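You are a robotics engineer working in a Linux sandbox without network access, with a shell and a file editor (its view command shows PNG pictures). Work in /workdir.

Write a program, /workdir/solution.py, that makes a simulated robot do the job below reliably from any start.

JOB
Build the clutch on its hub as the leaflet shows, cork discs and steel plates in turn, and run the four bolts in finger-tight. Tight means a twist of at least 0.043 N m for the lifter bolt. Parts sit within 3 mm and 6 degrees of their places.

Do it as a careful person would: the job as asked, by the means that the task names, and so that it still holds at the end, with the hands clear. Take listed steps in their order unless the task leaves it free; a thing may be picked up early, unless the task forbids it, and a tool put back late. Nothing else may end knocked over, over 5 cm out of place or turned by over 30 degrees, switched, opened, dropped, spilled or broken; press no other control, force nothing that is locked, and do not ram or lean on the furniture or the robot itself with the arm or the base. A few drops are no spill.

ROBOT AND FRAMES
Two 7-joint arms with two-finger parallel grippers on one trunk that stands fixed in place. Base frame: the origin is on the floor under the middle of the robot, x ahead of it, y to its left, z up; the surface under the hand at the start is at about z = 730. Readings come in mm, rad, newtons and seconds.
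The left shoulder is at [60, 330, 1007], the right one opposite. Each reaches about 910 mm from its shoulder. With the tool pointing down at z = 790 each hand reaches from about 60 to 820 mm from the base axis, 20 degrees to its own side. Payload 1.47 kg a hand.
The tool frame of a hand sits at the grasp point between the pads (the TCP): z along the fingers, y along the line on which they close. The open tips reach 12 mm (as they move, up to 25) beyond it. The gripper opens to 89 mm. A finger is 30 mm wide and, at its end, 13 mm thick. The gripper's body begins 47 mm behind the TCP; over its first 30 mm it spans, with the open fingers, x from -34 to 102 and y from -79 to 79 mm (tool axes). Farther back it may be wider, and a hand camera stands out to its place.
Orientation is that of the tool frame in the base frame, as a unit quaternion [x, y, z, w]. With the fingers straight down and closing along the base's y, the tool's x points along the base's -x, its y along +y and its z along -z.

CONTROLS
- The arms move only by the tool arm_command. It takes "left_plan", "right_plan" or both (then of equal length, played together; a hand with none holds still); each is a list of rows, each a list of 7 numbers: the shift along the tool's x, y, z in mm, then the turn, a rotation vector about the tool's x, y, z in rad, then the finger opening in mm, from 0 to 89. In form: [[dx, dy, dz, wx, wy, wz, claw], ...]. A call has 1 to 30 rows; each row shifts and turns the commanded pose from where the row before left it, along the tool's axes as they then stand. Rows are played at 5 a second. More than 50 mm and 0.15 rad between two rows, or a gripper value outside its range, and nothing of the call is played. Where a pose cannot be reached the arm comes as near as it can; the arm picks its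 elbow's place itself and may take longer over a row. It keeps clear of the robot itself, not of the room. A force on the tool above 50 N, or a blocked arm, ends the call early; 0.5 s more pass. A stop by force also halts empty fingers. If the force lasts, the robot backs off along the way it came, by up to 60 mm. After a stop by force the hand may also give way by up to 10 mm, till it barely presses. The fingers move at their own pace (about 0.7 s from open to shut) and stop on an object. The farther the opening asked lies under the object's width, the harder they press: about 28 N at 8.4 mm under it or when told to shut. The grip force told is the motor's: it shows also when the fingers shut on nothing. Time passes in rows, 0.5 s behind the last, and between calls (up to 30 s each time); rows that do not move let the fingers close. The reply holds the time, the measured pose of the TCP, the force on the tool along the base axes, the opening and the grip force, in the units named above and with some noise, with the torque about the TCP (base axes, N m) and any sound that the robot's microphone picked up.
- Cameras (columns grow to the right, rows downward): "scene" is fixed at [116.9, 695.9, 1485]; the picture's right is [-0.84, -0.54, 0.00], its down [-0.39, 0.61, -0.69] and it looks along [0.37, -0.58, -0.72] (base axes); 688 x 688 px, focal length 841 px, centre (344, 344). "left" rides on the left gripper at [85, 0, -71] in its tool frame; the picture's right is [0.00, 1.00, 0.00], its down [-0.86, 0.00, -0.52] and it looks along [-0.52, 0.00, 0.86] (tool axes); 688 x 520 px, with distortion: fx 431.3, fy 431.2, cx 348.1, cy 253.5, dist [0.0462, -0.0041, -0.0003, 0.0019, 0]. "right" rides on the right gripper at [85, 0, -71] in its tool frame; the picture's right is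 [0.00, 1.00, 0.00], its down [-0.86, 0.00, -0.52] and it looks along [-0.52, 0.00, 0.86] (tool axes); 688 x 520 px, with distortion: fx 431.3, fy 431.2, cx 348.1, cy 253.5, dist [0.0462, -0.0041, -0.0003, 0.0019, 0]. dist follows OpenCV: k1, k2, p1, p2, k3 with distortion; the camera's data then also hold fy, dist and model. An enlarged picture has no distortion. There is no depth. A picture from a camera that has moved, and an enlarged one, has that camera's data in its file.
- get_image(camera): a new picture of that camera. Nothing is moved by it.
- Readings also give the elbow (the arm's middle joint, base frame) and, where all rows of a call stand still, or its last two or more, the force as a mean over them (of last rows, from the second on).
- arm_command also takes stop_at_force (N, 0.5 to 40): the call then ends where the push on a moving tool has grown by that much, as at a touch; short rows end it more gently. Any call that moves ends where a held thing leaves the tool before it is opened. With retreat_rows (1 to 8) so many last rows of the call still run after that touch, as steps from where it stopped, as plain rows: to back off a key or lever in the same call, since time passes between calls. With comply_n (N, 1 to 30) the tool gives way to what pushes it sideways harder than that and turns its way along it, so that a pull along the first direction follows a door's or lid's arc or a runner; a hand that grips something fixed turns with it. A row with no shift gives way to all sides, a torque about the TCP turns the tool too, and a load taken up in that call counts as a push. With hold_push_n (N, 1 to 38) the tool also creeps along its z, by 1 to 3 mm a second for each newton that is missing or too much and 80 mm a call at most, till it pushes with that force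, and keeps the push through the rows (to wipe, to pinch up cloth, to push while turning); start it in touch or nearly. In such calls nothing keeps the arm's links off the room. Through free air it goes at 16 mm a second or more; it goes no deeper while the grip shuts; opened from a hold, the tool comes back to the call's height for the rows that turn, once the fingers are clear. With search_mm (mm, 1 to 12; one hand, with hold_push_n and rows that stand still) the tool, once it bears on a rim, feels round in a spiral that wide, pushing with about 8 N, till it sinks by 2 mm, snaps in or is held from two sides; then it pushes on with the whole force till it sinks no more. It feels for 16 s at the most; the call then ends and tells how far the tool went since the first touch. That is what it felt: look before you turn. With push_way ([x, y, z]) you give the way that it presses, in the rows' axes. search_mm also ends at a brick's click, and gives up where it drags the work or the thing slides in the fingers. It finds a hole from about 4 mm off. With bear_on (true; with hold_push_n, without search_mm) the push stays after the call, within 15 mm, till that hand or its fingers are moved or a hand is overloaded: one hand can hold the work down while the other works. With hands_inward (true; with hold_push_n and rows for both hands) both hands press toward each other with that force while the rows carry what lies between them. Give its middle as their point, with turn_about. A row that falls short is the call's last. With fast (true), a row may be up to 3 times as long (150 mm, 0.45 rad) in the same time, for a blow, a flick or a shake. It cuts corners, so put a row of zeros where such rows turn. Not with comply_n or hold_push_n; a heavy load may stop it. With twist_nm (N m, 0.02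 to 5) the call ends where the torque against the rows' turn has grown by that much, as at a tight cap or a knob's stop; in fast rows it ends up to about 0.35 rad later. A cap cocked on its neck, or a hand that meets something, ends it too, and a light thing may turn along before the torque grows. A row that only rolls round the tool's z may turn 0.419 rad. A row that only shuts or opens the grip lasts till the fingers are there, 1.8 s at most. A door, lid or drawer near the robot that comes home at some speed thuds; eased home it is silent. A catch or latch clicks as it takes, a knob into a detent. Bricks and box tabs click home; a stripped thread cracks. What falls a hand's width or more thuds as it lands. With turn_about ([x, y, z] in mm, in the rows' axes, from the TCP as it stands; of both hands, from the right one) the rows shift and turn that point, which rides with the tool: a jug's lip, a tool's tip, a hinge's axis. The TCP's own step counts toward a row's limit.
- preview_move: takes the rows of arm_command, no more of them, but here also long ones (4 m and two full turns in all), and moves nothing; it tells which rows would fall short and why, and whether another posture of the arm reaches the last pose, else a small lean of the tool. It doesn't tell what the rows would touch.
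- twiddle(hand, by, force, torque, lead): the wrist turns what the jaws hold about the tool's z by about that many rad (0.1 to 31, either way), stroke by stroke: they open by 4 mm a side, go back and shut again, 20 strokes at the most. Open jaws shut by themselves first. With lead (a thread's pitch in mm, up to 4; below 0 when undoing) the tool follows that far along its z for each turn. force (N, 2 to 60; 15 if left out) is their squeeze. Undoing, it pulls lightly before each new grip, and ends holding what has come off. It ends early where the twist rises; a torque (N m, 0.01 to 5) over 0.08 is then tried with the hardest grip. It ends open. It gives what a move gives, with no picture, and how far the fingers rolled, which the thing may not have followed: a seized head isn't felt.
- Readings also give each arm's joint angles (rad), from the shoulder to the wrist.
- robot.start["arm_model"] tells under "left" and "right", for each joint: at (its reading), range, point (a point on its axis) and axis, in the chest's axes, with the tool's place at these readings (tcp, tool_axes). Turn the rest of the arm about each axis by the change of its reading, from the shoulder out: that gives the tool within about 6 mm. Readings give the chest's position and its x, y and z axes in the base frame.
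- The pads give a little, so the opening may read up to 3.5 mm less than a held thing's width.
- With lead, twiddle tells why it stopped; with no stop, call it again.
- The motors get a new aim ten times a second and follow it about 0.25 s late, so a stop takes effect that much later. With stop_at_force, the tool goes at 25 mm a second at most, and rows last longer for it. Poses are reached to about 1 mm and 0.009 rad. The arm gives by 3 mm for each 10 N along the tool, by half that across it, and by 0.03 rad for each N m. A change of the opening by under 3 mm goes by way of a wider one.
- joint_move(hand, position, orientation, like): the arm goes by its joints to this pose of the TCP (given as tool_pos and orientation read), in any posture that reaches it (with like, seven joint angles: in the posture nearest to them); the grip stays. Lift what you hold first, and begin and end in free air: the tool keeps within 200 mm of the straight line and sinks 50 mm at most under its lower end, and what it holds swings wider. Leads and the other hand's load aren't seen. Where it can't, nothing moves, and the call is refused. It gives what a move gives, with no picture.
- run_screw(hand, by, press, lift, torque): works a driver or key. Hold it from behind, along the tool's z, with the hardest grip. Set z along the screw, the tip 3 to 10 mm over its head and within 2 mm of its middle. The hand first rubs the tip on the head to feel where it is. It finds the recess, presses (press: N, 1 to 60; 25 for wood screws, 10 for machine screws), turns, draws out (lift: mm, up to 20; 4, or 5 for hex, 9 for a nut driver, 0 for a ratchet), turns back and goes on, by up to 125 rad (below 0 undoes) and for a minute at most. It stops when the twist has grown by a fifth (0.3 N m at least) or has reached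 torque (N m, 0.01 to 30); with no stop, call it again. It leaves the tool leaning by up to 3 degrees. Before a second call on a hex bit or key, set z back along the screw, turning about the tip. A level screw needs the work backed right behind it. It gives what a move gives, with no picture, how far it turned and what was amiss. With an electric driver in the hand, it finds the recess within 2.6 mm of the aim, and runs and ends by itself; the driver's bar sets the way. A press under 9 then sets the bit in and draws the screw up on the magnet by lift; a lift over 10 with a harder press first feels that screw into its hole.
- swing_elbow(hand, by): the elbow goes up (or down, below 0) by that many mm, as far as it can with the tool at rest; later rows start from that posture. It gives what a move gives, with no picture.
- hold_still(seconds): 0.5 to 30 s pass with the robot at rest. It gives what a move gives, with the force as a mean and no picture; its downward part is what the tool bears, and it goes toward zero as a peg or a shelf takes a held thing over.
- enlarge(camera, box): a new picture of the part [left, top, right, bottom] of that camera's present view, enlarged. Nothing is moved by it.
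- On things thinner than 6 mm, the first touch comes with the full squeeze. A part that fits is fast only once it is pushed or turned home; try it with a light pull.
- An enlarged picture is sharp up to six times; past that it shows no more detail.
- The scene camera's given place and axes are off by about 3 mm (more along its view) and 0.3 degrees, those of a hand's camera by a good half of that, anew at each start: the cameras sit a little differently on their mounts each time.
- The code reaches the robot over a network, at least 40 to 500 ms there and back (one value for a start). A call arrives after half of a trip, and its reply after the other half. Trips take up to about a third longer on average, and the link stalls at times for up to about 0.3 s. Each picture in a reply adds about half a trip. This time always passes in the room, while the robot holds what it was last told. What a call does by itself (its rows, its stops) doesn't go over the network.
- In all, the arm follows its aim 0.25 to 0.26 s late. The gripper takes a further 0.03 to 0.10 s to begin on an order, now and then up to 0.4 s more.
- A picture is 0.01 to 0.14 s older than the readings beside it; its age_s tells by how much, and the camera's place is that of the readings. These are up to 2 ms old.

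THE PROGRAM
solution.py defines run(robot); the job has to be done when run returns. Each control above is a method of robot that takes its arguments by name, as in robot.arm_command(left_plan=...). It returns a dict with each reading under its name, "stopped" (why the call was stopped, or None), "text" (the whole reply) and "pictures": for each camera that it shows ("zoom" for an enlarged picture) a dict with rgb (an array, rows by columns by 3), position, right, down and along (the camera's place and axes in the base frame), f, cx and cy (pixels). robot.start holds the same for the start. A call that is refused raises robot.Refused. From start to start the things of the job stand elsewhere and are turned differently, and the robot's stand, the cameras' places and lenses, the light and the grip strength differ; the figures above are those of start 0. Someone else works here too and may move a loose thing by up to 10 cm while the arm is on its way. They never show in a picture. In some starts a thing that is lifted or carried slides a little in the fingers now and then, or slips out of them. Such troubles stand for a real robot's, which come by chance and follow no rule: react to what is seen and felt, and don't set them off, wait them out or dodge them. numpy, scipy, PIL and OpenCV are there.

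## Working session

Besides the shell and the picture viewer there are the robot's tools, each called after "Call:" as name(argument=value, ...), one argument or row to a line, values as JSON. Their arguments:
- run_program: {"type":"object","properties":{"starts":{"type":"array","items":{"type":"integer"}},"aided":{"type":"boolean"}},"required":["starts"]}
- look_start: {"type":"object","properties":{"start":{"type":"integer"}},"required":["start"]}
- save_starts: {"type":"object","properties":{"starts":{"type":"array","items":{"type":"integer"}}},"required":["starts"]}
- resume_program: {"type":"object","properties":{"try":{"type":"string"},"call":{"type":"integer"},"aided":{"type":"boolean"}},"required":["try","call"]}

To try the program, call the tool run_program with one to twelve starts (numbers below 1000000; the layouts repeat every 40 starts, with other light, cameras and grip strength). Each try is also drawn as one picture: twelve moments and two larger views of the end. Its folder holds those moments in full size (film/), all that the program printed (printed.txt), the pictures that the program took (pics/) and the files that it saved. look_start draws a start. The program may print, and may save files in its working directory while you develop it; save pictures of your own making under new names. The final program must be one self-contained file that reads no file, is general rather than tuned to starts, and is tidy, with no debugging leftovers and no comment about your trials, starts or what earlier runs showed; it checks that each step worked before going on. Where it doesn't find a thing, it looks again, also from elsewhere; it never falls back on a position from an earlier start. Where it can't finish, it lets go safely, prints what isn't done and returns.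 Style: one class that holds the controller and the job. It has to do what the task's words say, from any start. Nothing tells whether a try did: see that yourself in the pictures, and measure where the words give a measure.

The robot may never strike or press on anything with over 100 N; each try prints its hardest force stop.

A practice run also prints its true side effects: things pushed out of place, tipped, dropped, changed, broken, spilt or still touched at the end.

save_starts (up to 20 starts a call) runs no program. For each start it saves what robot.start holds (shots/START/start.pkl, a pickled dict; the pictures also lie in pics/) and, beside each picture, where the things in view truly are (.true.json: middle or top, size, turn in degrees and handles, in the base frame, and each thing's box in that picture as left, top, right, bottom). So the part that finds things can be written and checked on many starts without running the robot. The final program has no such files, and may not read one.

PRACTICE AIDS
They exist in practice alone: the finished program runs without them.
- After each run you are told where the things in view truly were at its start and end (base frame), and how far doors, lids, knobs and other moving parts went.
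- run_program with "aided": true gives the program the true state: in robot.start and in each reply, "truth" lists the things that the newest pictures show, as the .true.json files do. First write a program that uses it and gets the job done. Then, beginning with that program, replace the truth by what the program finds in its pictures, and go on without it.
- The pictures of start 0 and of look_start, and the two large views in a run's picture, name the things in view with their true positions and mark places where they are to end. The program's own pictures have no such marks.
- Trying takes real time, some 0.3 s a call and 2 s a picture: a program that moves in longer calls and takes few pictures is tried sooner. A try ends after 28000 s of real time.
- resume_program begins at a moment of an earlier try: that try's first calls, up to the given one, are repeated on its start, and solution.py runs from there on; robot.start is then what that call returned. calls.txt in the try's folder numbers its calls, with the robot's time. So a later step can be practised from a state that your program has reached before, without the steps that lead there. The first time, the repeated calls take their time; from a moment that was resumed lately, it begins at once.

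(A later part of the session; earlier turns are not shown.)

```bash
cd /workdir; cat src/d_hand.py src/e_room.py
```

```text
# ------------------------------------------------------------- hand and arm

CAMERA_WAY = unit([-0.5175, 0, 0.8557])
MOUNT = (np.array([85.0, 0, -71]), np.array([[0, 1, 0], np.cross(CAMERA_WAY, [0, 1, 0]), CAMERA_WAY]).T)
FRAME = np.array([688, 520])
LENS_FOCAL, LENS_CENTRE = 431.3, np.array([348.1, 253.5])
WIDE_OPEN = 89.0


def tip_reach(opening):
    """How far the finger tips stand beyond the tool's origin."""
    return np.sqrt(52.7 ** 2 - (opening / 2 - 9.5) ** 2) - 27.3


def hand_boxes(opening, shut=None):
    """Boxes (low corner, high corner) that the hand fills as it shuts; in its tool frame, fingers first."""
    shut = opening if shut is None else shut
    half, tip = opening / 2, max(tip_reach(opening), tip_reach(shut))
    finger = [((-15.5, shut / 2, tip - 57), (15.5, half + 9.5, tip)),
              ((-15.5, shut / 2, tip - 57), (15.5, half + 12.8, tip - 4)),
              ((-16, half, -95), (16, 44 + 0.82 * half, tip - 35 - half / 2))]
    mirrored = [((x0, -y1, z0), (x1, -y0, z1)) for (x0, y0, z0), (x1, y1, z1) in finger]
    body = [((-38, -52, -160), (38, 52, -46)), ((30, -16, -102), (109, 16, -60)),
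            ((-58, -25, -122), (-30, 25, -80)), ((-48, -48, -290), (48, 48, -160))]
    return np.array([box for pair in zip(finger, mirrored) for box in pair] + body, float)


def box_corners(boxes):
    return np.stack([boxes[..., corner, [0, 1, 2]] for corner in product((0, 1), repeat=3)], -2)


def finger_outline(opening):
    """Places and tangents of the fingers' outline as the hand camera sees it."""
    half, tip = opening / 2, tip_reach(opening)
    rows = []
    for side in (-1, 1):
        rows += [(x, side * half, tip - 1.2, 1, 0, 0) for x in np.arange(-10, 10.1, 1.5)]
        rows += [(-15, side * half, tip - z, 0, 0, 1) for z in np.arange(6, 26, 1.5)]
        rows += [(16, side * (half + 6.8), tip - z, 0, 0, 1) for z in np.arange(5, 17, 1.5)]
        rows += [(15.03, side * (half + y), tip - 1.38, 0, 1, 0) for y in np.arange(3, 6.1, 0.4)]
    rows = np.array(rows)
    return rows[:, :3], rows[:, 3:]


def mount_from_fingers(views, opening):
    """The pose of a hand camera in its tool frame that puts the fingers where these views show them."""
    points, tangents = finger_outline(opening)
    shift = np.zeros(3)
    for search in (2.5, 0.5, 0):
        found = []
        for view in views:
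            view.pose = (MOUNT[0] + shift, MOUNT[1])
            seen = in_sight(view, points)
            pixels, normals, slopes = edge_frames(view, points[seen], tangents[seen], 0)
            found.append((view, pixels, normals, -slopes[:, :3]))
        slopes = np.vstack([item[3] for item in found])
        if search:
            reach = 9 * search * norm(slopes).max() / 3
            profiles = [edge_profiles(*item[:3], reach, reach / 40) for item in found]
            offsets, worth = profiles[0][0], np.minimum(np.vstack([p[1] for p in profiles]), 1)
            trials = np.random.default_rng(0).normal(size=(20000, 3)) * search
            columns = np.rint((trials @ slopes.T - offsets[0]) / (reach / 40)).astype(int)
            scores = worth[np.arange(len(worth)), np.clip(columns, 0, len(offsets) - 1)].mean(1)
            shift = shift + trials[scores.argmax()]
        else:
            offsets, trust = np.hstack([nearest_edges(*item[:3], 4.0) for item in found])
            shift = shift + np.linalg.lstsq(slopes * trust[:, None], offsets * trust, rcond=None)[0]
    return MOUNT[0] + shift, MOUNT[1]


def arm_chain(model, angles):
    """Points and axes of the joints, and the tool's pose, for these joint angles."""
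    origin, axes = model.chest, np.eye(3)
    points, ways = [], []
    for way, point, angle in zip(model.axes, model.points, angles - model.at):
        points.append(axes @ point + origin)
        ways.append(axes @ way)
        step = turn(way * angle)
        origin, axes = origin + axes @ (point - step @ point), axes @ step
    return np.array(points), np.array(ways), compose((origin, axes), model.tool)


def arm_angles(model, pose, lean=0.0):
    """Joint angles for a tool pose with the elbow up and leaning inward by so many mm, or None."""
    wrist = pose[0] - 247 * pose[1][:, 2] - model.shoulder
    if norm(wrist) > 720:
        return None
    bearing = heading(wrist)
    inward = spoke(bearing + 90) * model.side
    angles = np.array([model.side * np.radians(bearing), 0.2, 0, 1.7, 0, 1.5, 0])
    left = arm_chain(model, angles)[2][1].T @ pose[1]
    angles[6] = model.side * np.arctan2(left[1, 0] - left[0, 1], left[0, 0] + left[1, 1])
    for leaning in (False, True) if lean else (False,):
        for _ in range(30):
            points, ways, tool = arm_chain(model, angles)
            if leaning:
                row = np.r_[np.cross(ways[:3], points[3] - points[:3]) @ inward, 0, 0, 0, 0]
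                off = lean - (points[3] - model.shoulder) @ inward
            else:
                row, off = np.eye(7)[2] * 200, -200 * angles[2]
            miss = np.r_[pose[0] - tool[0], 200 * turn_of(pose[1] @ tool[1].T), off]
            if norm(miss) < 0.05:
                break
            slopes = np.vstack([np.cross(ways, tool[0] - points).T, 200 * ways.T, row])
            step = np.linalg.solve(slopes.T @ slopes + 9 * np.eye(7), slopes.T @ miss)
            angles = angles + step * min(1, 0.4 / abs(step).max())
    angles[6] = wrap(angles[6], 2 * np.pi)
    inside = (angles > model.limits[:, 0] + 0.1) & (angles < model.limits[:, 1] - 0.1)
    return angles if norm(miss[:6]) < 0.3 and inside.all() and angles[3] > 0.6 else None


def forearm_edge(points, ways):
    """The least y of the right forearm, whose motor stands out sideways at the elbow."""
    along = unit(points[4] - points[3])
    return min((points[3] - 120 * ways[3])[1] - 32, (points[3] + 100 * along - 100 * ways[3])[1] - 45)


# ------------------------------------------------------------ room and grips
# Obstacles are rows of x, y, z and a radius.

def surface(model):
    """Points spread over a shape, a few mm apart."""
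    points = [model.edges[:, :3]]
    for x, y, inner, outer, bottom, top in model.tubes:
        for radius in np.linspace(inner, outer, int((outer - inner) / 6) + 2):
            levels = int((top - bottom) / 6) + 2 if radius in (inner, outer) else 2
            ring = circle(radius, max(6, int(radius * 1.8)), (x, y))[0]
            points += [ring + z * UP for z in np.linspace(bottom, top, levels)]
    points = np.vstack(points)
    return points[np.unique(np.rint(points / [2, 2, 1]), axis=0, return_index=True)[1]]


SURFACES = {kind: surface(model) for kind, model in SHAPES.items()}
BASE_PLATE = np.mgrid[-56:57:4, -66:67:4, -3:-2].reshape(3, -1).T


def skin(thing):
    return to_world(thing.pose, SURFACES[thing.kind])


def middle(thing):
    return to_world(thing.pose, UP * SHAPES[thing.kind].height / 2)


def balls(points, radius):
    return np.c_[points, np.full(len(points), radius)]


def box_gaps(boxes, points, radii):
    """For each box, how far the nearest ball is from it; below zero if one is inside."""
    low, high = np.float32(boxes.transpose(1, 2, 0)[..., None])
    coordinates = np.ascontiguousarray(points.T[:, None], np.float32)
    outside = np.maximum(low - coordinates, coordinates - high)
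    return (np.sqrt((np.maximum(outside, 0) ** 2).sum(0)) + np.minimum(outside.max(0), 0) - radii).min(1, initial=99.0)


def ball_gap(first, second):
    if not len(first) or not len(second):
        return 99.0
    return (cdist(first[:, :3], second[:, :3]) - first[:, 3:] - second[:, 3]).min()


def arm_balls(points):
    """Balls that fill an arm from the elbow to the wrist."""
    return balls(np.vstack([np.linspace(points[3], points[4], 7), np.linspace(points[4], points[6], 3)[1:]]), 55)


def poses_between(start, end, step):
    """Poses along a straight line, both ends included, at most a step apart."""
    change = change_between(start, end)
    count = int(max(1, np.ceil(norm(change[:3]) / step), np.ceil(norm(change[3:]) / 0.12)))
    return [moved(start, change * k / count) for k in range(count + 1)]


def hand_axes(yaw, lean):
    """Tool axes; a positive lean raises the camera, and at yaw 180 the camera is ahead."""
    return about_z(yaw) @ about_y(lean) @ FINGERS_DOWN


def make_grip(thing, frame, yaw, lean, point, below, width, cost, across=None, play=7.0, squeeze=None, least=None):
    """A grip on a point, with the fingers reaching so far below it along the frame's z.

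    The point lies so far across the pads from their middle; left out, it lies over their lowest corner.
    """
    axes, slant = frame @ hand_axes(yaw, lean), np.radians(abs(lean))
    if across is None:
        across = np.sign(lean) * min(below / (2 * np.sin(slant) + 1e-9) - 16, 0)
        back = (below - (16 - abs(across)) * np.sin(slant)) / np.cos(slant)
    else:
        back = below * np.cos(slant)
    pose = (point - axes @ [across, 0, tip_reach(width) - back], axes)
    return Record(local=compose(inverse(thing.pose), pose), way=frame[:, 2], width=width, cost=cost,
                  opening=width + play, claw=0.0 if squeeze is None else width - squeeze,
                  point=to_local(thing.pose, point), below=below, least=below - 1.2 if least is None else least,
                  floored=False)


def rim_grips(thing):
    """Pinches across the rim of a disc or plate, with upright fingers or with their corners.

    The farther the fingers reach past the rim, the surer the grip; the last resort is to feel for what lies under it.
    """
    cork, half = thing.kind == "cork", SHAPES[thing.kind].height / 2
    outer = CORK_TEETH if cork else 51.1
    for lean, reach, cost in ((0, 3, 0), (30, 5, 3), (45, 5, 3), (0, 1.7, 3), (45, 2.7, 6), (0, -0.5, 7), (30, -0.5, 12)):
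        inner, least = 40.1 if lean else 37.3, max(-0.8, reach - 1.2 - 0.5 * thing.failures)
        for angle, side in product(range(15 if lean and not cork else 0, 360, 30), (-90, 90)):
            point = to_world(thing.pose, spoke(float(angle)) * (inner + outer) / 2 + half * UP)
            grip = make_grip(thing, thing.pose[1], angle + side, lean, point, half + reach, outer - inner, cost,
                             None if lean else 0, squeeze=7.5, least=half + least)
            grip.floored = reach < 0
            yield grip


def plate_grips(thing):
    """Pinches across the raised rim of the pressure plate."""
    for angle, side, (rank, lean) in product(range(0, 360, 15), (-90, 90), enumerate((30, 45))):
        point = to_world(thing.pose, spoke(float(angle)) * 41 + 9.5 * UP)
        yield make_grip(thing, thing.pose[1], angle + side, lean, point, 4.0, 23.7, rank, least=1.5)


def star_grips(thing):
    """Grips over two sides of the star plate, or over two opposite lobes."""
    point = to_world(thing.pose, 2.5 * UP)
    for yaw, (lean, cost) in product(range(0, 360, 90), ((0, 0), (15, 3), (-15, 4), (30, 4), (45, 5))):
        yield make_grip(thing, thing.pose[1], yaw + 45, lean, point, 2.5 if lean else 2, 59.6, cost + 1, play=8)
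        if abs(lean) < 20:
            yield make_grip(thing, thing.pose[1], yaw, lean, point, 3.5 if lean else 2, 46.4, cost, play=8)


def standing_grips(thing):
    """Grips on the upper end of a spring or bolt that stands: its coils, the flats of its head or its shank."""
    head_up = thing.kind == "bolt" and thing.pose[1][2, 2] > 0
    if thing.kind == "spring":
        point, below, width, leans = middle(thing) + 5 * UP, 7, 16, ((30, 0), (15, 1), (42, 2), (0, 3))
    elif head_up:
        point, below, width, leans = to_world(thing.pose, 18.5 * UP), 3.5, 10.5, ((15, 0), (0, 1), (30, 1), (42, 3))
    else:
        point, below, width, leans = to_world(thing.pose, 3.5 * UP), 5, 5.8, ((0, 0), (35, 1), (45, 1))
    frame = thing.pose[1] if head_up else np.eye(3)
    for yaw in range(0, 360, 15):
        askew = head_up * abs(wrap(yaw - 30, 60)) / 15
        for lean, cost in leans:
            yield make_grip(thing, frame, yaw, lean, point, below, width, cost + askew, play=9)
        for lean, across in ((0, -10), (0, 10), (-10, -10), (10, 10)):
            yield make_grip(thing, frame, yaw, lean, point, min(below, 4.5), width, 4 + askew, across, play=9)


def lying_grips(thing):
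    """Grips across a spring or bolt that lies or leans, or on its ends; those from far behind let it be stood up."""
    spring = thing.kind == "spring"
    for way in thing.pose[1][:, 2] * [[1], [-1]]:
        point, width = (middle(thing) + 3.5 * way, 16) if spring else (to_world(thing.pose, 13.6 * UP), 13.5)
        for lean, across, cost in ((60, None, 0.5), (52, None, 0.5), (45, None, 1.5), (35, None, 2), (20, None, 1),
                                   (-20, None, 2), (0, 0, 0), (0, -9, 1), (0, 9, 1), (10, 10, 2), (-10, -10, 2)):
            yield make_grip(thing, np.eye(3), heading(way), lean, point, 5, width, cost, across, play=9.5, least=1)
        for lean, across in ((0, 0), (0, -10), (0, 10), (10, 10), (-10, -10)) if not stands(thing) else ():
            yield make_grip(thing, np.eye(3), heading(way) + 90, lean, middle(thing), 4, 21.5, 4, across, play=9, least=2)


def stands(thing, degrees=37):
    return abs(thing.pose[1][2, 2]) > np.cos(np.radians(degrees))


def grips_on(thing):
    makers = {"cork": rim_grips, "steel": rim_grips, "gold": plate_grips, "star": star_grips}
    if thing.kind in makers:
        return list(makers[thing.kind](thing))
    return [*standing_grips(thing)] * int(stands(thing)) + [*lying_grips(thing)] * (not stands(thing, 10))


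def as_load(thing, tool, width):
    """A thing as it sits in a hand; a spring's axis is taken to point toward the hand."""
    held = compose(inverse(tool), thing.pose)
    if thing.kind == "spring" and held[1][2, 2] > 0:
        held = compose(held, (SHAPES["spring"].height * UP, about_y(180)))
    return Record(kind=thing.kind, held=held, width=width)


def tipping(kind, axes):
    """The rotation vector that takes a part with these axes to the nearest way in which it can rest."""
    tilt = degrees_between(axes[:, 2], UP)
    rests = {"spring": (0, 90, 180), "bolt": (0, 72)}.get(kind, (0,))
    return unit(np.cross(UP, axes[:, 2])) * np.radians(min((rest - tilt for rest in rests), key=abs))


def over_base(hub, point, margin=0.0):
    return (abs(to_local(hub.pose, point)[:2]) < BASE_SIZE + margin).all()


def clear_run(thing, way, obstacles, floor):
    """How far a thing has to be pushed one way till it stands free, or None if it meets something first."""
    points, centre = skin(thing), middle(thing)
    radius = norm((points - centre)[:, :2]).max()
    above = obstacles[obstacles[:, 2] + obstacles[:, 3] > floor + 3.5]
    beside = above[above[:, 2] - above[:, 3] < floor + 15]
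    lengths = np.arange(0.0, 84, 4)
    free, passing = ((cdist((centre + np.outer(lengths, way))[:, :2], group[:, :2]) - group[:, 3]).min(1, initial=99.0)
                     for group in (above, beside))
    unhindered = np.minimum.accumulate(passing) > min(radius - 2, 6, passing[0] - 0.5)
    return min(lengths[unhindered & (lengths > 12) & (free > radius + 1.5)], default=None)


def shoves_for(thing, obstacles, hub):
    """Pushes with the side of one slanting finger of the open hand, or of both fingers shut.

    The finger lands a little way out, goes in behind the thing till its tip is past the middle, and moves sideways.
    """
    points, centre = skin(thing), middle(thing)
    on_base = over_base(hub, centre)
    floor = BASE_TOP if on_base else points[:, 2].min()
    for angle in range(0, 360, 10):
        way = spoke(float(angle))
        length = clear_run(thing, way, obstacles, floor)
        if length is None:
            continue
        drops = on_base and not over_base(hub, centre + length * way, -3)
        behind = centre - way * (((centre - points) @ way).max() + 20.5)
        level = BASE_TOP if over_base(hub, behind, 15) else floor
        for side, flip, bite, (rank, slope) in product((-90, 90), (-1, 1), (10, 8, 6, 4, 2), enumerate(SLOPES)):
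            ahead, slant, opening = spoke(angle + side + 0.0), np.radians(slope), WIDE_OPEN * (slope < 50)
            along = ahead * np.cos(slant) - UP * np.sin(slant)
            axes = np.c_[flip * way, np.cross(along, flip * way), along]
            tip = np.r_[(behind + bite * ahead)[:2], level + 0.7 + max([9.5, 12.8] * np.cos([slant]) - [0, 4] * np.sin([slant]))]
            start = (tip - axes @ [0, -np.sign(axes[2, 1]) * opening / 2, tip_reach(opening)], axes)
            cost = (length / 25 + 0.3 * rank + 1.5 * (slope < 25) + 0.15 * (9 - bite) ** 2 + 3 * max(0, -way[0])
                    + 1.5 * drops + 4 * (level > points[:, 2].max() - 4))
            yield Record(start=start, inward=12 * ahead * (slope < 40), way=way, length=length + 6, opening=opening, cost=cost)


def stops_of(shove):
    """Poses along a shove: the push first, then the ways in and out."""
    (position, axes), push = shove.start, shove.length * shove.way
    offsets = [*np.linspace(0 * push, push, 7), *(end - shove.inward - back * axes[:, 2]
                                                  for end in (push, 0 * push) for back in (0, 20, DRAW_BACK))]
    return [(position + offset, axes) for offset in offsets]
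```

```bash
cd /workdir; cat src/m_core.py src/n_travel.py
```

```text
# ------------------------------------------------------------------ the job

class Clutch:
    """Drives the robot and builds the clutch."""

    def __init__(self, robot):
        self.robot = robot
        self.state = dict(robot.start)
        self.arms = {hand: self.read_arm(hand) for hand in HANDS}
        self.aim = {hand: self.measured(hand) for hand in HANDS}
        self.claw = {hand: self.opening(hand) for hand in HANDS}
        self.mount = {hand: MOUNT for hand in HANDS}
        self.bench_edge = -487.0
        self.leaflet = np.zeros((0, 4))
        self.bench = np.zeros(GRID.shape[:2], np.uint8)
        self.area, self.plain = self.bench > 0, self.bench > 0
        self.ground = np.full(GRID.shape[:2], TABLE)
        self.tried, self.setbacks = [], []
        self.hub, self.sightings = None, []
        self.loose, self.built = [], []
        self.load = dict.fromkeys(HANDS)

    # -------------------------------------------------------------- readings

    def read_arm(self, hand):
        model = self.state["arm_model"][hand]
        chest, points = np.array(self.state["chest position"], float), np.array(model["point"], float)
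        return Record(chest=chest, points=points, axes=unit(model["axis"]), at=np.array(model["at"]),
                      limits=np.array(model["range"]), shoulder=chest + points[0],
                      tool=(np.array(model["tcp"]), np.array(model["tool_axes"]).T),
                      side=1 if hand == "right" else -1)

    def call(self, control, **arguments):
        reply = getattr(self.robot, control)(**arguments)
        self.state.update(reply)
        return reply

    def measured(self, hand):
        return (np.array(self.state[hand + "_tool_pos"], float),
                Rotation.from_quat(self.state[hand + "_orientation"]).as_matrix())

    def opening(self, hand):
        return float(np.clip(self.state[hand + "_opening"], 0, WIDE_OPEN))

    def tool(self, hand):
        """Best guess of the tool's pose: the reading and the aim each err by about as much."""
        change = change_between(self.aim[hand], self.measured(hand))
        return moved(self.aim[hand], change * (0.55 if norm(change[:3]) < 3 else 1))

    # ---------------------------------------------------------------- motion

    def play(self, hand, rows, **options):
        """Plays rows; tells whether they ran to their end."""
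        rows = [[float(value) for value in row] for row in rows]
        reply = self.call("arm_command", **{hand + "_plan": rows}, **options)
        for row in rows:
            self.aim[hand] = compose(self.aim[hand], (row[:3], turn(row[3:6])))
        gave_way = "hold_push_n" in options or "comply_n" in options
        if reply["stopped"] or gave_way or norm(self.aim[hand][0] - self.measured(hand)[0]) > 8:
            self.aim[hand] = self.measured(hand)
        return not reply["stopped"]

    def follow(self, hand, poses, **options):
        """Moves the tool through poses, a row for each."""
        steps = [compose(inverse(a), b) for a, b in zip([self.aim[hand], *poses], poses)]
        rows = [[*shift, *turn_of(axes), self.claw[hand]] for shift, axes in steps]
        return all(self.play(hand, rows[k:k + 30], **options) for k in range(0, len(rows), 30))

    def slide(self, hand, pose, step=20.0, **options):
        """Moves the tool along a straight line, so many mm a row."""
        return self.follow(hand, poses_between(self.aim[hand], pose, step)[1:], **options)

    def shift(self, hand, offset, step=20.0, **options):
        return self.slide(hand, (self.aim[hand][0] + offset, self.aim[hand][1]), step, **options)

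    def set_claw(self, hand, opening, rows=1):
        self.claw[hand] = float(np.clip(opening, 0, WIDE_OPEN))
        self.play(hand, [[0, 0, 0, 0, 0, 0, self.claw[hand]]] * rows)

    def press(self, hand, force, way=-UP, rows=5, **options):
        """Creeps on along a way until the tool pushes with a force."""
        self.play(hand, [[0, 0, 0, 0, 0, 0, self.claw[hand]]] * rows, hold_push_n=force,
                  push_way=(way @ self.aim[hand][1]).tolist(), **options)

    def posture(self, hand, pose):
        """Joint angles that reach a pose and keep the arm off the wall, or None."""
        for lean in (0, 25, 50, 80):
            angles = arm_angles(self.arms[hand], pose, lean)
            if angles is None or hand == "left":
                return angles
            if forearm_edge(*arm_chain(self.arms[hand], angles)[:2]) > self.bench_edge:
                return angles
        return None

    def swing_to(self, hand, pose, angles, splits=3):
        """A move by the joints, split up if it is refused; tells whether it got there."""
        try:
            reply = self.call("joint_move", hand=hand, position=pose[0].tolist(), like=angles.tolist(),
                              orientation=Rotation.from_matrix(pose[1]).as_quat().tolist())
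        except self.robot.Refused as refusal:
            log('REFUSED', refusal)  #D
            between = 0.6 * self.joints(hand) + 0.4 * angles
            return (splits > 0 and self.swing_to(hand, arm_chain(self.arms[hand], between)[2], between, splits - 1)
                    and self.swing_to(hand, pose, angles, splits - 1))
        arrived = not reply["stopped"] and norm(self.measured(hand)[0] - pose[0]) < 6
        self.aim[hand] = pose if arrived else self.measured(hand)
        return arrived

    # -------------------------------------------------------------- pictures

    def picture(self, hand, box=(0, 0, *FRAME)):
        reply = self.call("enlarge", camera=hand, box=[int(side) for side in box])
        view = make_view(reply["pictures"]["zoom"])
        view.hand, view.tool = hand, self.tool(hand)
        view.pose = compose(view.tool, self.mount[hand])
        return view

    def look(self, hand, points=None, margin=8.0):
        """A picture, enlarged to these points and a margin in mm, with the fingers masked out."""
        box = (0, 0, *FRAME)
        if points is not None:
            local = to_local(compose(self.tool(hand), self.mount[hand]), np.atleast_2d(points))
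            depth = np.maximum(local[:, 2:], 30)
            pixels, pad = LENS_CENTRE + LENS_FOCAL * local[:, :2] / depth, LENS_FOCAL * margin / depth
            low, high = (np.clip(corner, 0, FRAME) for corner in ((pixels - pad).min(0), (pixels + pad).max(0)))
            size = FRAME * min(1, max(*((high - low) / FRAME), 0.17))
            corner = np.clip((low + high - size) / 2, 0, FRAME - size)
            box = (*corner, *(corner + size))
        view = self.picture(hand, box)
        for block in hand_boxes(self.opening(hand))[:6]:
            corners = project(view, to_world(view.tool, box_corners(block + [[-0.5], [0.5]])))
            cv2.fillConvexPoly(view.free, cv2.convexHull(np.rint(corners).astype(np.int32)), 0)
        return view

    def calibrate(self, hand):
        """Finds where the camera really sits on its hand, from the open fingers in its picture."""
        views = [self.picture(hand, (left, 248, left + 360, 520)) for left in (0, 328)]
        self.mount[hand] = mount_from_fingers(views, WIDE_OPEN - 0.1)

    # ---------------------------------------------------------------- travel

    def joints(self, hand):
        return np.array(self.state[hand + "_joint angles"], float)

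    def surroundings(self, *left_out):
        """All that stands on the bench."""
        things = without([self.hub, *self.built, *self.loose], *left_out) if self.hub else []
        base = [balls(to_world(self.hub.pose, BASE_PLATE), 3)] if self.hub else []
        return np.vstack([self.leaflet, *base] + [balls(skin(thing), 0) for thing in things])

    def obstacles(self, hand):
        """All that a hand must keep clear of, the other arm included."""
        other = other_than(hand)
        points, _, tool = arm_chain(self.arms[other], self.joints(other))
        others_hand = to_world(tool, [(0, 0, -20), (0, -35, -70), (0, 35, -70), (55, 0, -80), (0, 0, -140)])
        return np.vstack([self.surroundings(), arm_balls(points) + [0, 0, 0, 20], balls(others_hand, 70)])

    def room(self, pose, obstacles, opening, shut=None, floor=RIB_TOP + 4):
        """The least clearance of a hand at this pose; its body needs more than its fingers."""
        boxes = hand_boxes(opening, shut)
        local = to_local(pose, obstacles[:, :3])
        near = norm(local - [20, 0, -120]) < 200 + obstacles[:, 3]
        corners = to_world(pose, box_corners(boxes))
        gaps = np.minimum(box_gaps(boxes, local[near], obstacles[near, 3]),
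                          corners[..., 1].min(1) - self.bench_edge + 14)
        return min(gaps[:4].min(), gaps[4:6].min() - 2, gaps[6:].min() - 5, corners[4:, :, 2].min() - floor)

    def arm_room(self, hand, angles, obstacles):
        points, ways, _ = arm_chain(self.arms[hand], angles)
        links = arm_balls(points)
        other_shoulder = self.arms[other_than(hand)].shoulder[:2] * [1, 0.8]
        gap = min(ball_gap(links, obstacles[obstacles[:, 2] > TABLE + 45]), links[:, 2].min() - TABLE - 85,
                  norm(links[-3:, :2] - other_shoulder).min() - 135)
        if hand == "right":
            gap = min(gap, forearm_edge(points, ways) - self.bench_edge + 5, links[:, 1].min() - 50 - self.bench_edge)
        return gap

    def strain(self, hand, pose, obstacles, per_radian=0.0):
        """How awkward a pose is for an arm, with a cost for the way there; None where the arm cannot take it."""
        angles = self.posture(hand, pose)
        if angles is None or abs(angles[5]) < 0.2 or abs(angles[6]) > 2.6 or self.arm_room(hand, angles, obstacles) < 0:
            return None
        return (max(0, abs(angles[6]) - 1.6) + max(0, abs(angles[4]) - 1.0) + 8 * max(0, 0.4 - abs(angles[5]))
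                + 4 * max(0, 1.0 - angles[3]) + 3 * max(0, angles[3] - 2.7) + 2 * abs(angles[2])
                + per_radian * abs(angles - self.joints(hand)).max())

    def load_points(self, hand, pose):
        load = self.load[hand]
        return to_world(compose(pose, load.held), SURFACES[load.kind][::5]) if load else np.zeros((0, 3))

    def lowest(self, hand, pose):
        corners = to_world(pose, box_corners(hand_boxes(self.opening(hand)))).reshape(-1, 3)
        return np.vstack([corners, self.load_points(hand, pose)])[:, 2].min()

    def lifted(self, hand, pose):
        return pose[0] + UP * max(0, CRUISE - self.lowest(hand, pose)), pose[1]

    def way_is_clear(self, hand, postures, obstacles):
        """Whether an arm that goes through these postures draws away from all that is near and meets nothing."""
        poses = [arm_chain(self.arms[hand], angles)[2] for angles in postures]
        changes = np.array([change_between(poses[0], pose) for pose in poses])
        steps = np.diff(changes, axis=0, prepend=0)
        gone = np.cumsum(norm(steps[:, :3]) + 100 * norm(steps[:, 3:]))
        rooms = []
        for angles, pose in zip(postures, poses):
            carried = self.load_points(hand, pose)
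            gaps = [self.room(pose, obstacles, self.opening(hand)), self.arm_room(hand, angles, obstacles) + 12]
            if len(carried):
                near = obstacles[norm(obstacles[:, :3] - carried.mean(0)) < 80 + obstacles[:, 3]]
                gaps += [ball_gap(balls(carried, 0), near), carried[:, 1].min() - self.bench_edge + 14]
            rooms.append(min(gaps))

        def keeps(values, enough, slope):
            ramps = np.minimum(values[0] + slope * gone, values[-1] + slope * (gone[-1] - gone))
            return (values >= np.minimum(enough, ramps - 2)).all()

        if norm(changes[:, :2]).max() < 8 and norm(changes[:, 3:]).max() < 0.1:
            return keeps(rooms, 2, 0)
        return keeps(rooms, 10, 0.1) and keeps([self.lowest(hand, pose) for pose in poses], TABLE + 50, 0.6)

    def swing_is_clear(self, hand, start, end, obstacles):
        count = int(max(norm(change_between(*(arm_chain(self.arms[hand], angles)[2] for angles in (start, end)))[:3]),
                        250 * abs(end - start).max()) / 22)
        return self.way_is_clear(hand, np.linspace(start, end, count + 3), obstacles)

    def line_is_clear(self, hand, start, end, obstacles):
        postures = [arm_angles(self.arms[hand], pose) for pose in poses_between(start, end, 25)]
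        return (all(angles is not None and abs(angles[6]) < 2.7 for angles in postures)
                and abs(np.diff(postures, axis=0)).max() < 0.7 and self.arm_room(hand, postures[-1], obstacles) > 0
                and self.way_is_clear(hand, postures, obstacles))

    def ready_pose(self, hand):
        return np.array([430, 470 if hand == "left" else self.bench_edge + 170, 1000.0]), hand_axes(180, 0)

    def rest_pose(self, hand):
        """A pose so high that the other arm can work under it."""
        return self.ready_pose(hand)[0] + [120, 0, 250], hand_axes(180, 45)

    def rise(self, hand):
        """Lifts the tool straight up, and the elbow too if the arm has let it sink."""
        self.slide(hand, self.lifted(hand, self.aim[hand]))
        if abs(self.joints(hand)[2]) > 0.6:
            self.call("swing_elbow", hand=hand, by=300)
            log('ELBOW', np.degrees(self.joints(hand)).round())  #D

    def carry(self, hand, pose):
        """Takes the load to a pose along straight lines, without swinging it; tells whether it got there."""
        stops = [self.aim[hand], self.lifted(hand, self.aim[hand]), self.lifted(hand, pose), pose]
        legs, obstacles = list(zip(stops, stops[1:])), self.obstacles(hand)
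        return (all(self.line_is_clear(hand, *leg, obstacles) for leg in legs)
                and not log('carry', hand, pose[0])  #D
                and self.follow(hand, [step for leg in legs for step in poses_between(*leg, 25)[1:]])
                and norm(self.measured(hand)[0] - pose[0]) < 6)

    def swing_by_route(self, hand, pose):
        obstacles, over, ready = self.obstacles(hand), self.lifted(hand, pose), self.ready_pose(hand)
        high = self.lifted(hand, self.aim[hand])
        halfway, above = ((high[0] + over[0]) / 2 + [-40, 0, 80], ready[1]), (high[0] + 100 * UP, high[1])
        for route in ([], [over], [high], [high, over], [high, halfway, over], [above, over], [high, ready, over],
                      [above, ready, over]):
            route = [stop for stop in route if min(norm(change_between(stop, end)) for end in (self.aim[hand], pose)) > 1e-3]
            postures = [self.joints(hand)] + [self.posture(hand, stop) for stop in (*route, pose)]
            if all(angles is not None for angles in postures) and all(
                    self.swing_is_clear(hand, a, b, obstacles) for a, b in zip(postures, postures[1:])):
                log('travel', hand, len(route), pose[0], np.degrees(postures[-1]).round())  #D
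                return all(self.swing_to(hand, stop, angles) for stop, angles in zip((*route, pose), postures[1:]))
        return False

    def travel(self, hand, pose):
        """Takes the tool, with its load if it has one, to a pose by a clear route; tells whether it got there."""
        if self.load[hand] and self.carry(hand, pose):
            return True
        if not self.has_lost(hand) and self.swing_by_route(hand, pose):
            return True
        if self.has_lost(hand):
            return False
        log('RISE', hand, np.degrees(self.joints(hand)).round())  #D
        self.rise(hand)
        arrived = self.swing_by_route(hand, pose)
        if not arrived: log('NO TRAVEL', hand, pose[0], pose[1][:, 2], pose[1][:, 0])  #D
        return arrived

    def rest(self, hand):
        if norm(self.aim[hand][0] - self.rest_pose(hand)[0]) > 10:
            self.travel(hand, self.rest_pose(hand))

    def make_way_for(self, hand):
        self.rest(other_than(hand))

    def hands_for(self, point):
        return HANDS if point[1] > 0 else HANDS[::-1]

    def viewpoints(self, hand, point, distance, slope, bearings, obstacles):
        """Poses from which a camera sees a point at one elevation, each with its cost."""
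        for bearing, roll in product(bearings[:1] if slope == 90 else bearings, range(0, 360, 30)):
            eye = point + distance * (about_z(bearing) @ about_y(-slope))[:, 0]
            camera = swing(-UP, point - eye) @ about_z(roll) @ about_x(180 - 9)
            pose = compose((eye, camera), inverse(self.mount[hand]))
            if degrees_between(pose[1][:, 2], -UP) < 78 and self.lowest(hand, pose) > TABLE + 45:
                strain = self.strain(hand, pose, obstacles, 0.5)
                if strain is not None and self.room(pose, obstacles, WIDE_OPEN, self.opening(hand)) > 12:
                    yield strain, pose

    def view_from(self, hand, point, distance, slopes=(90, 75, 62), bearings=range(0, 360, 45)):
        """Takes a camera to where it sees a point from one of these elevations and bearings."""
        self.make_way_for(hand)
        obstacles, choices, tries = self.obstacles(hand), [], 4
        for slope in slopes:
            choices = [(cost - 2.5, pose) for cost, pose in choices]
            choices += self.viewpoints(hand, point, distance, slope, bearings, obstacles)
            choices.sort(key=itemgetter(0))
            while tries and choices and (choices[0][0] < 3 or slope == slopes[-1]):
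                if self.travel(hand, choices.pop(0)[1]):
                    if self.opening(hand) < WIDE_OPEN - 2:
                        self.set_claw(hand, WIDE_OPEN)
                    return True
                tries -= 1
        return False
```

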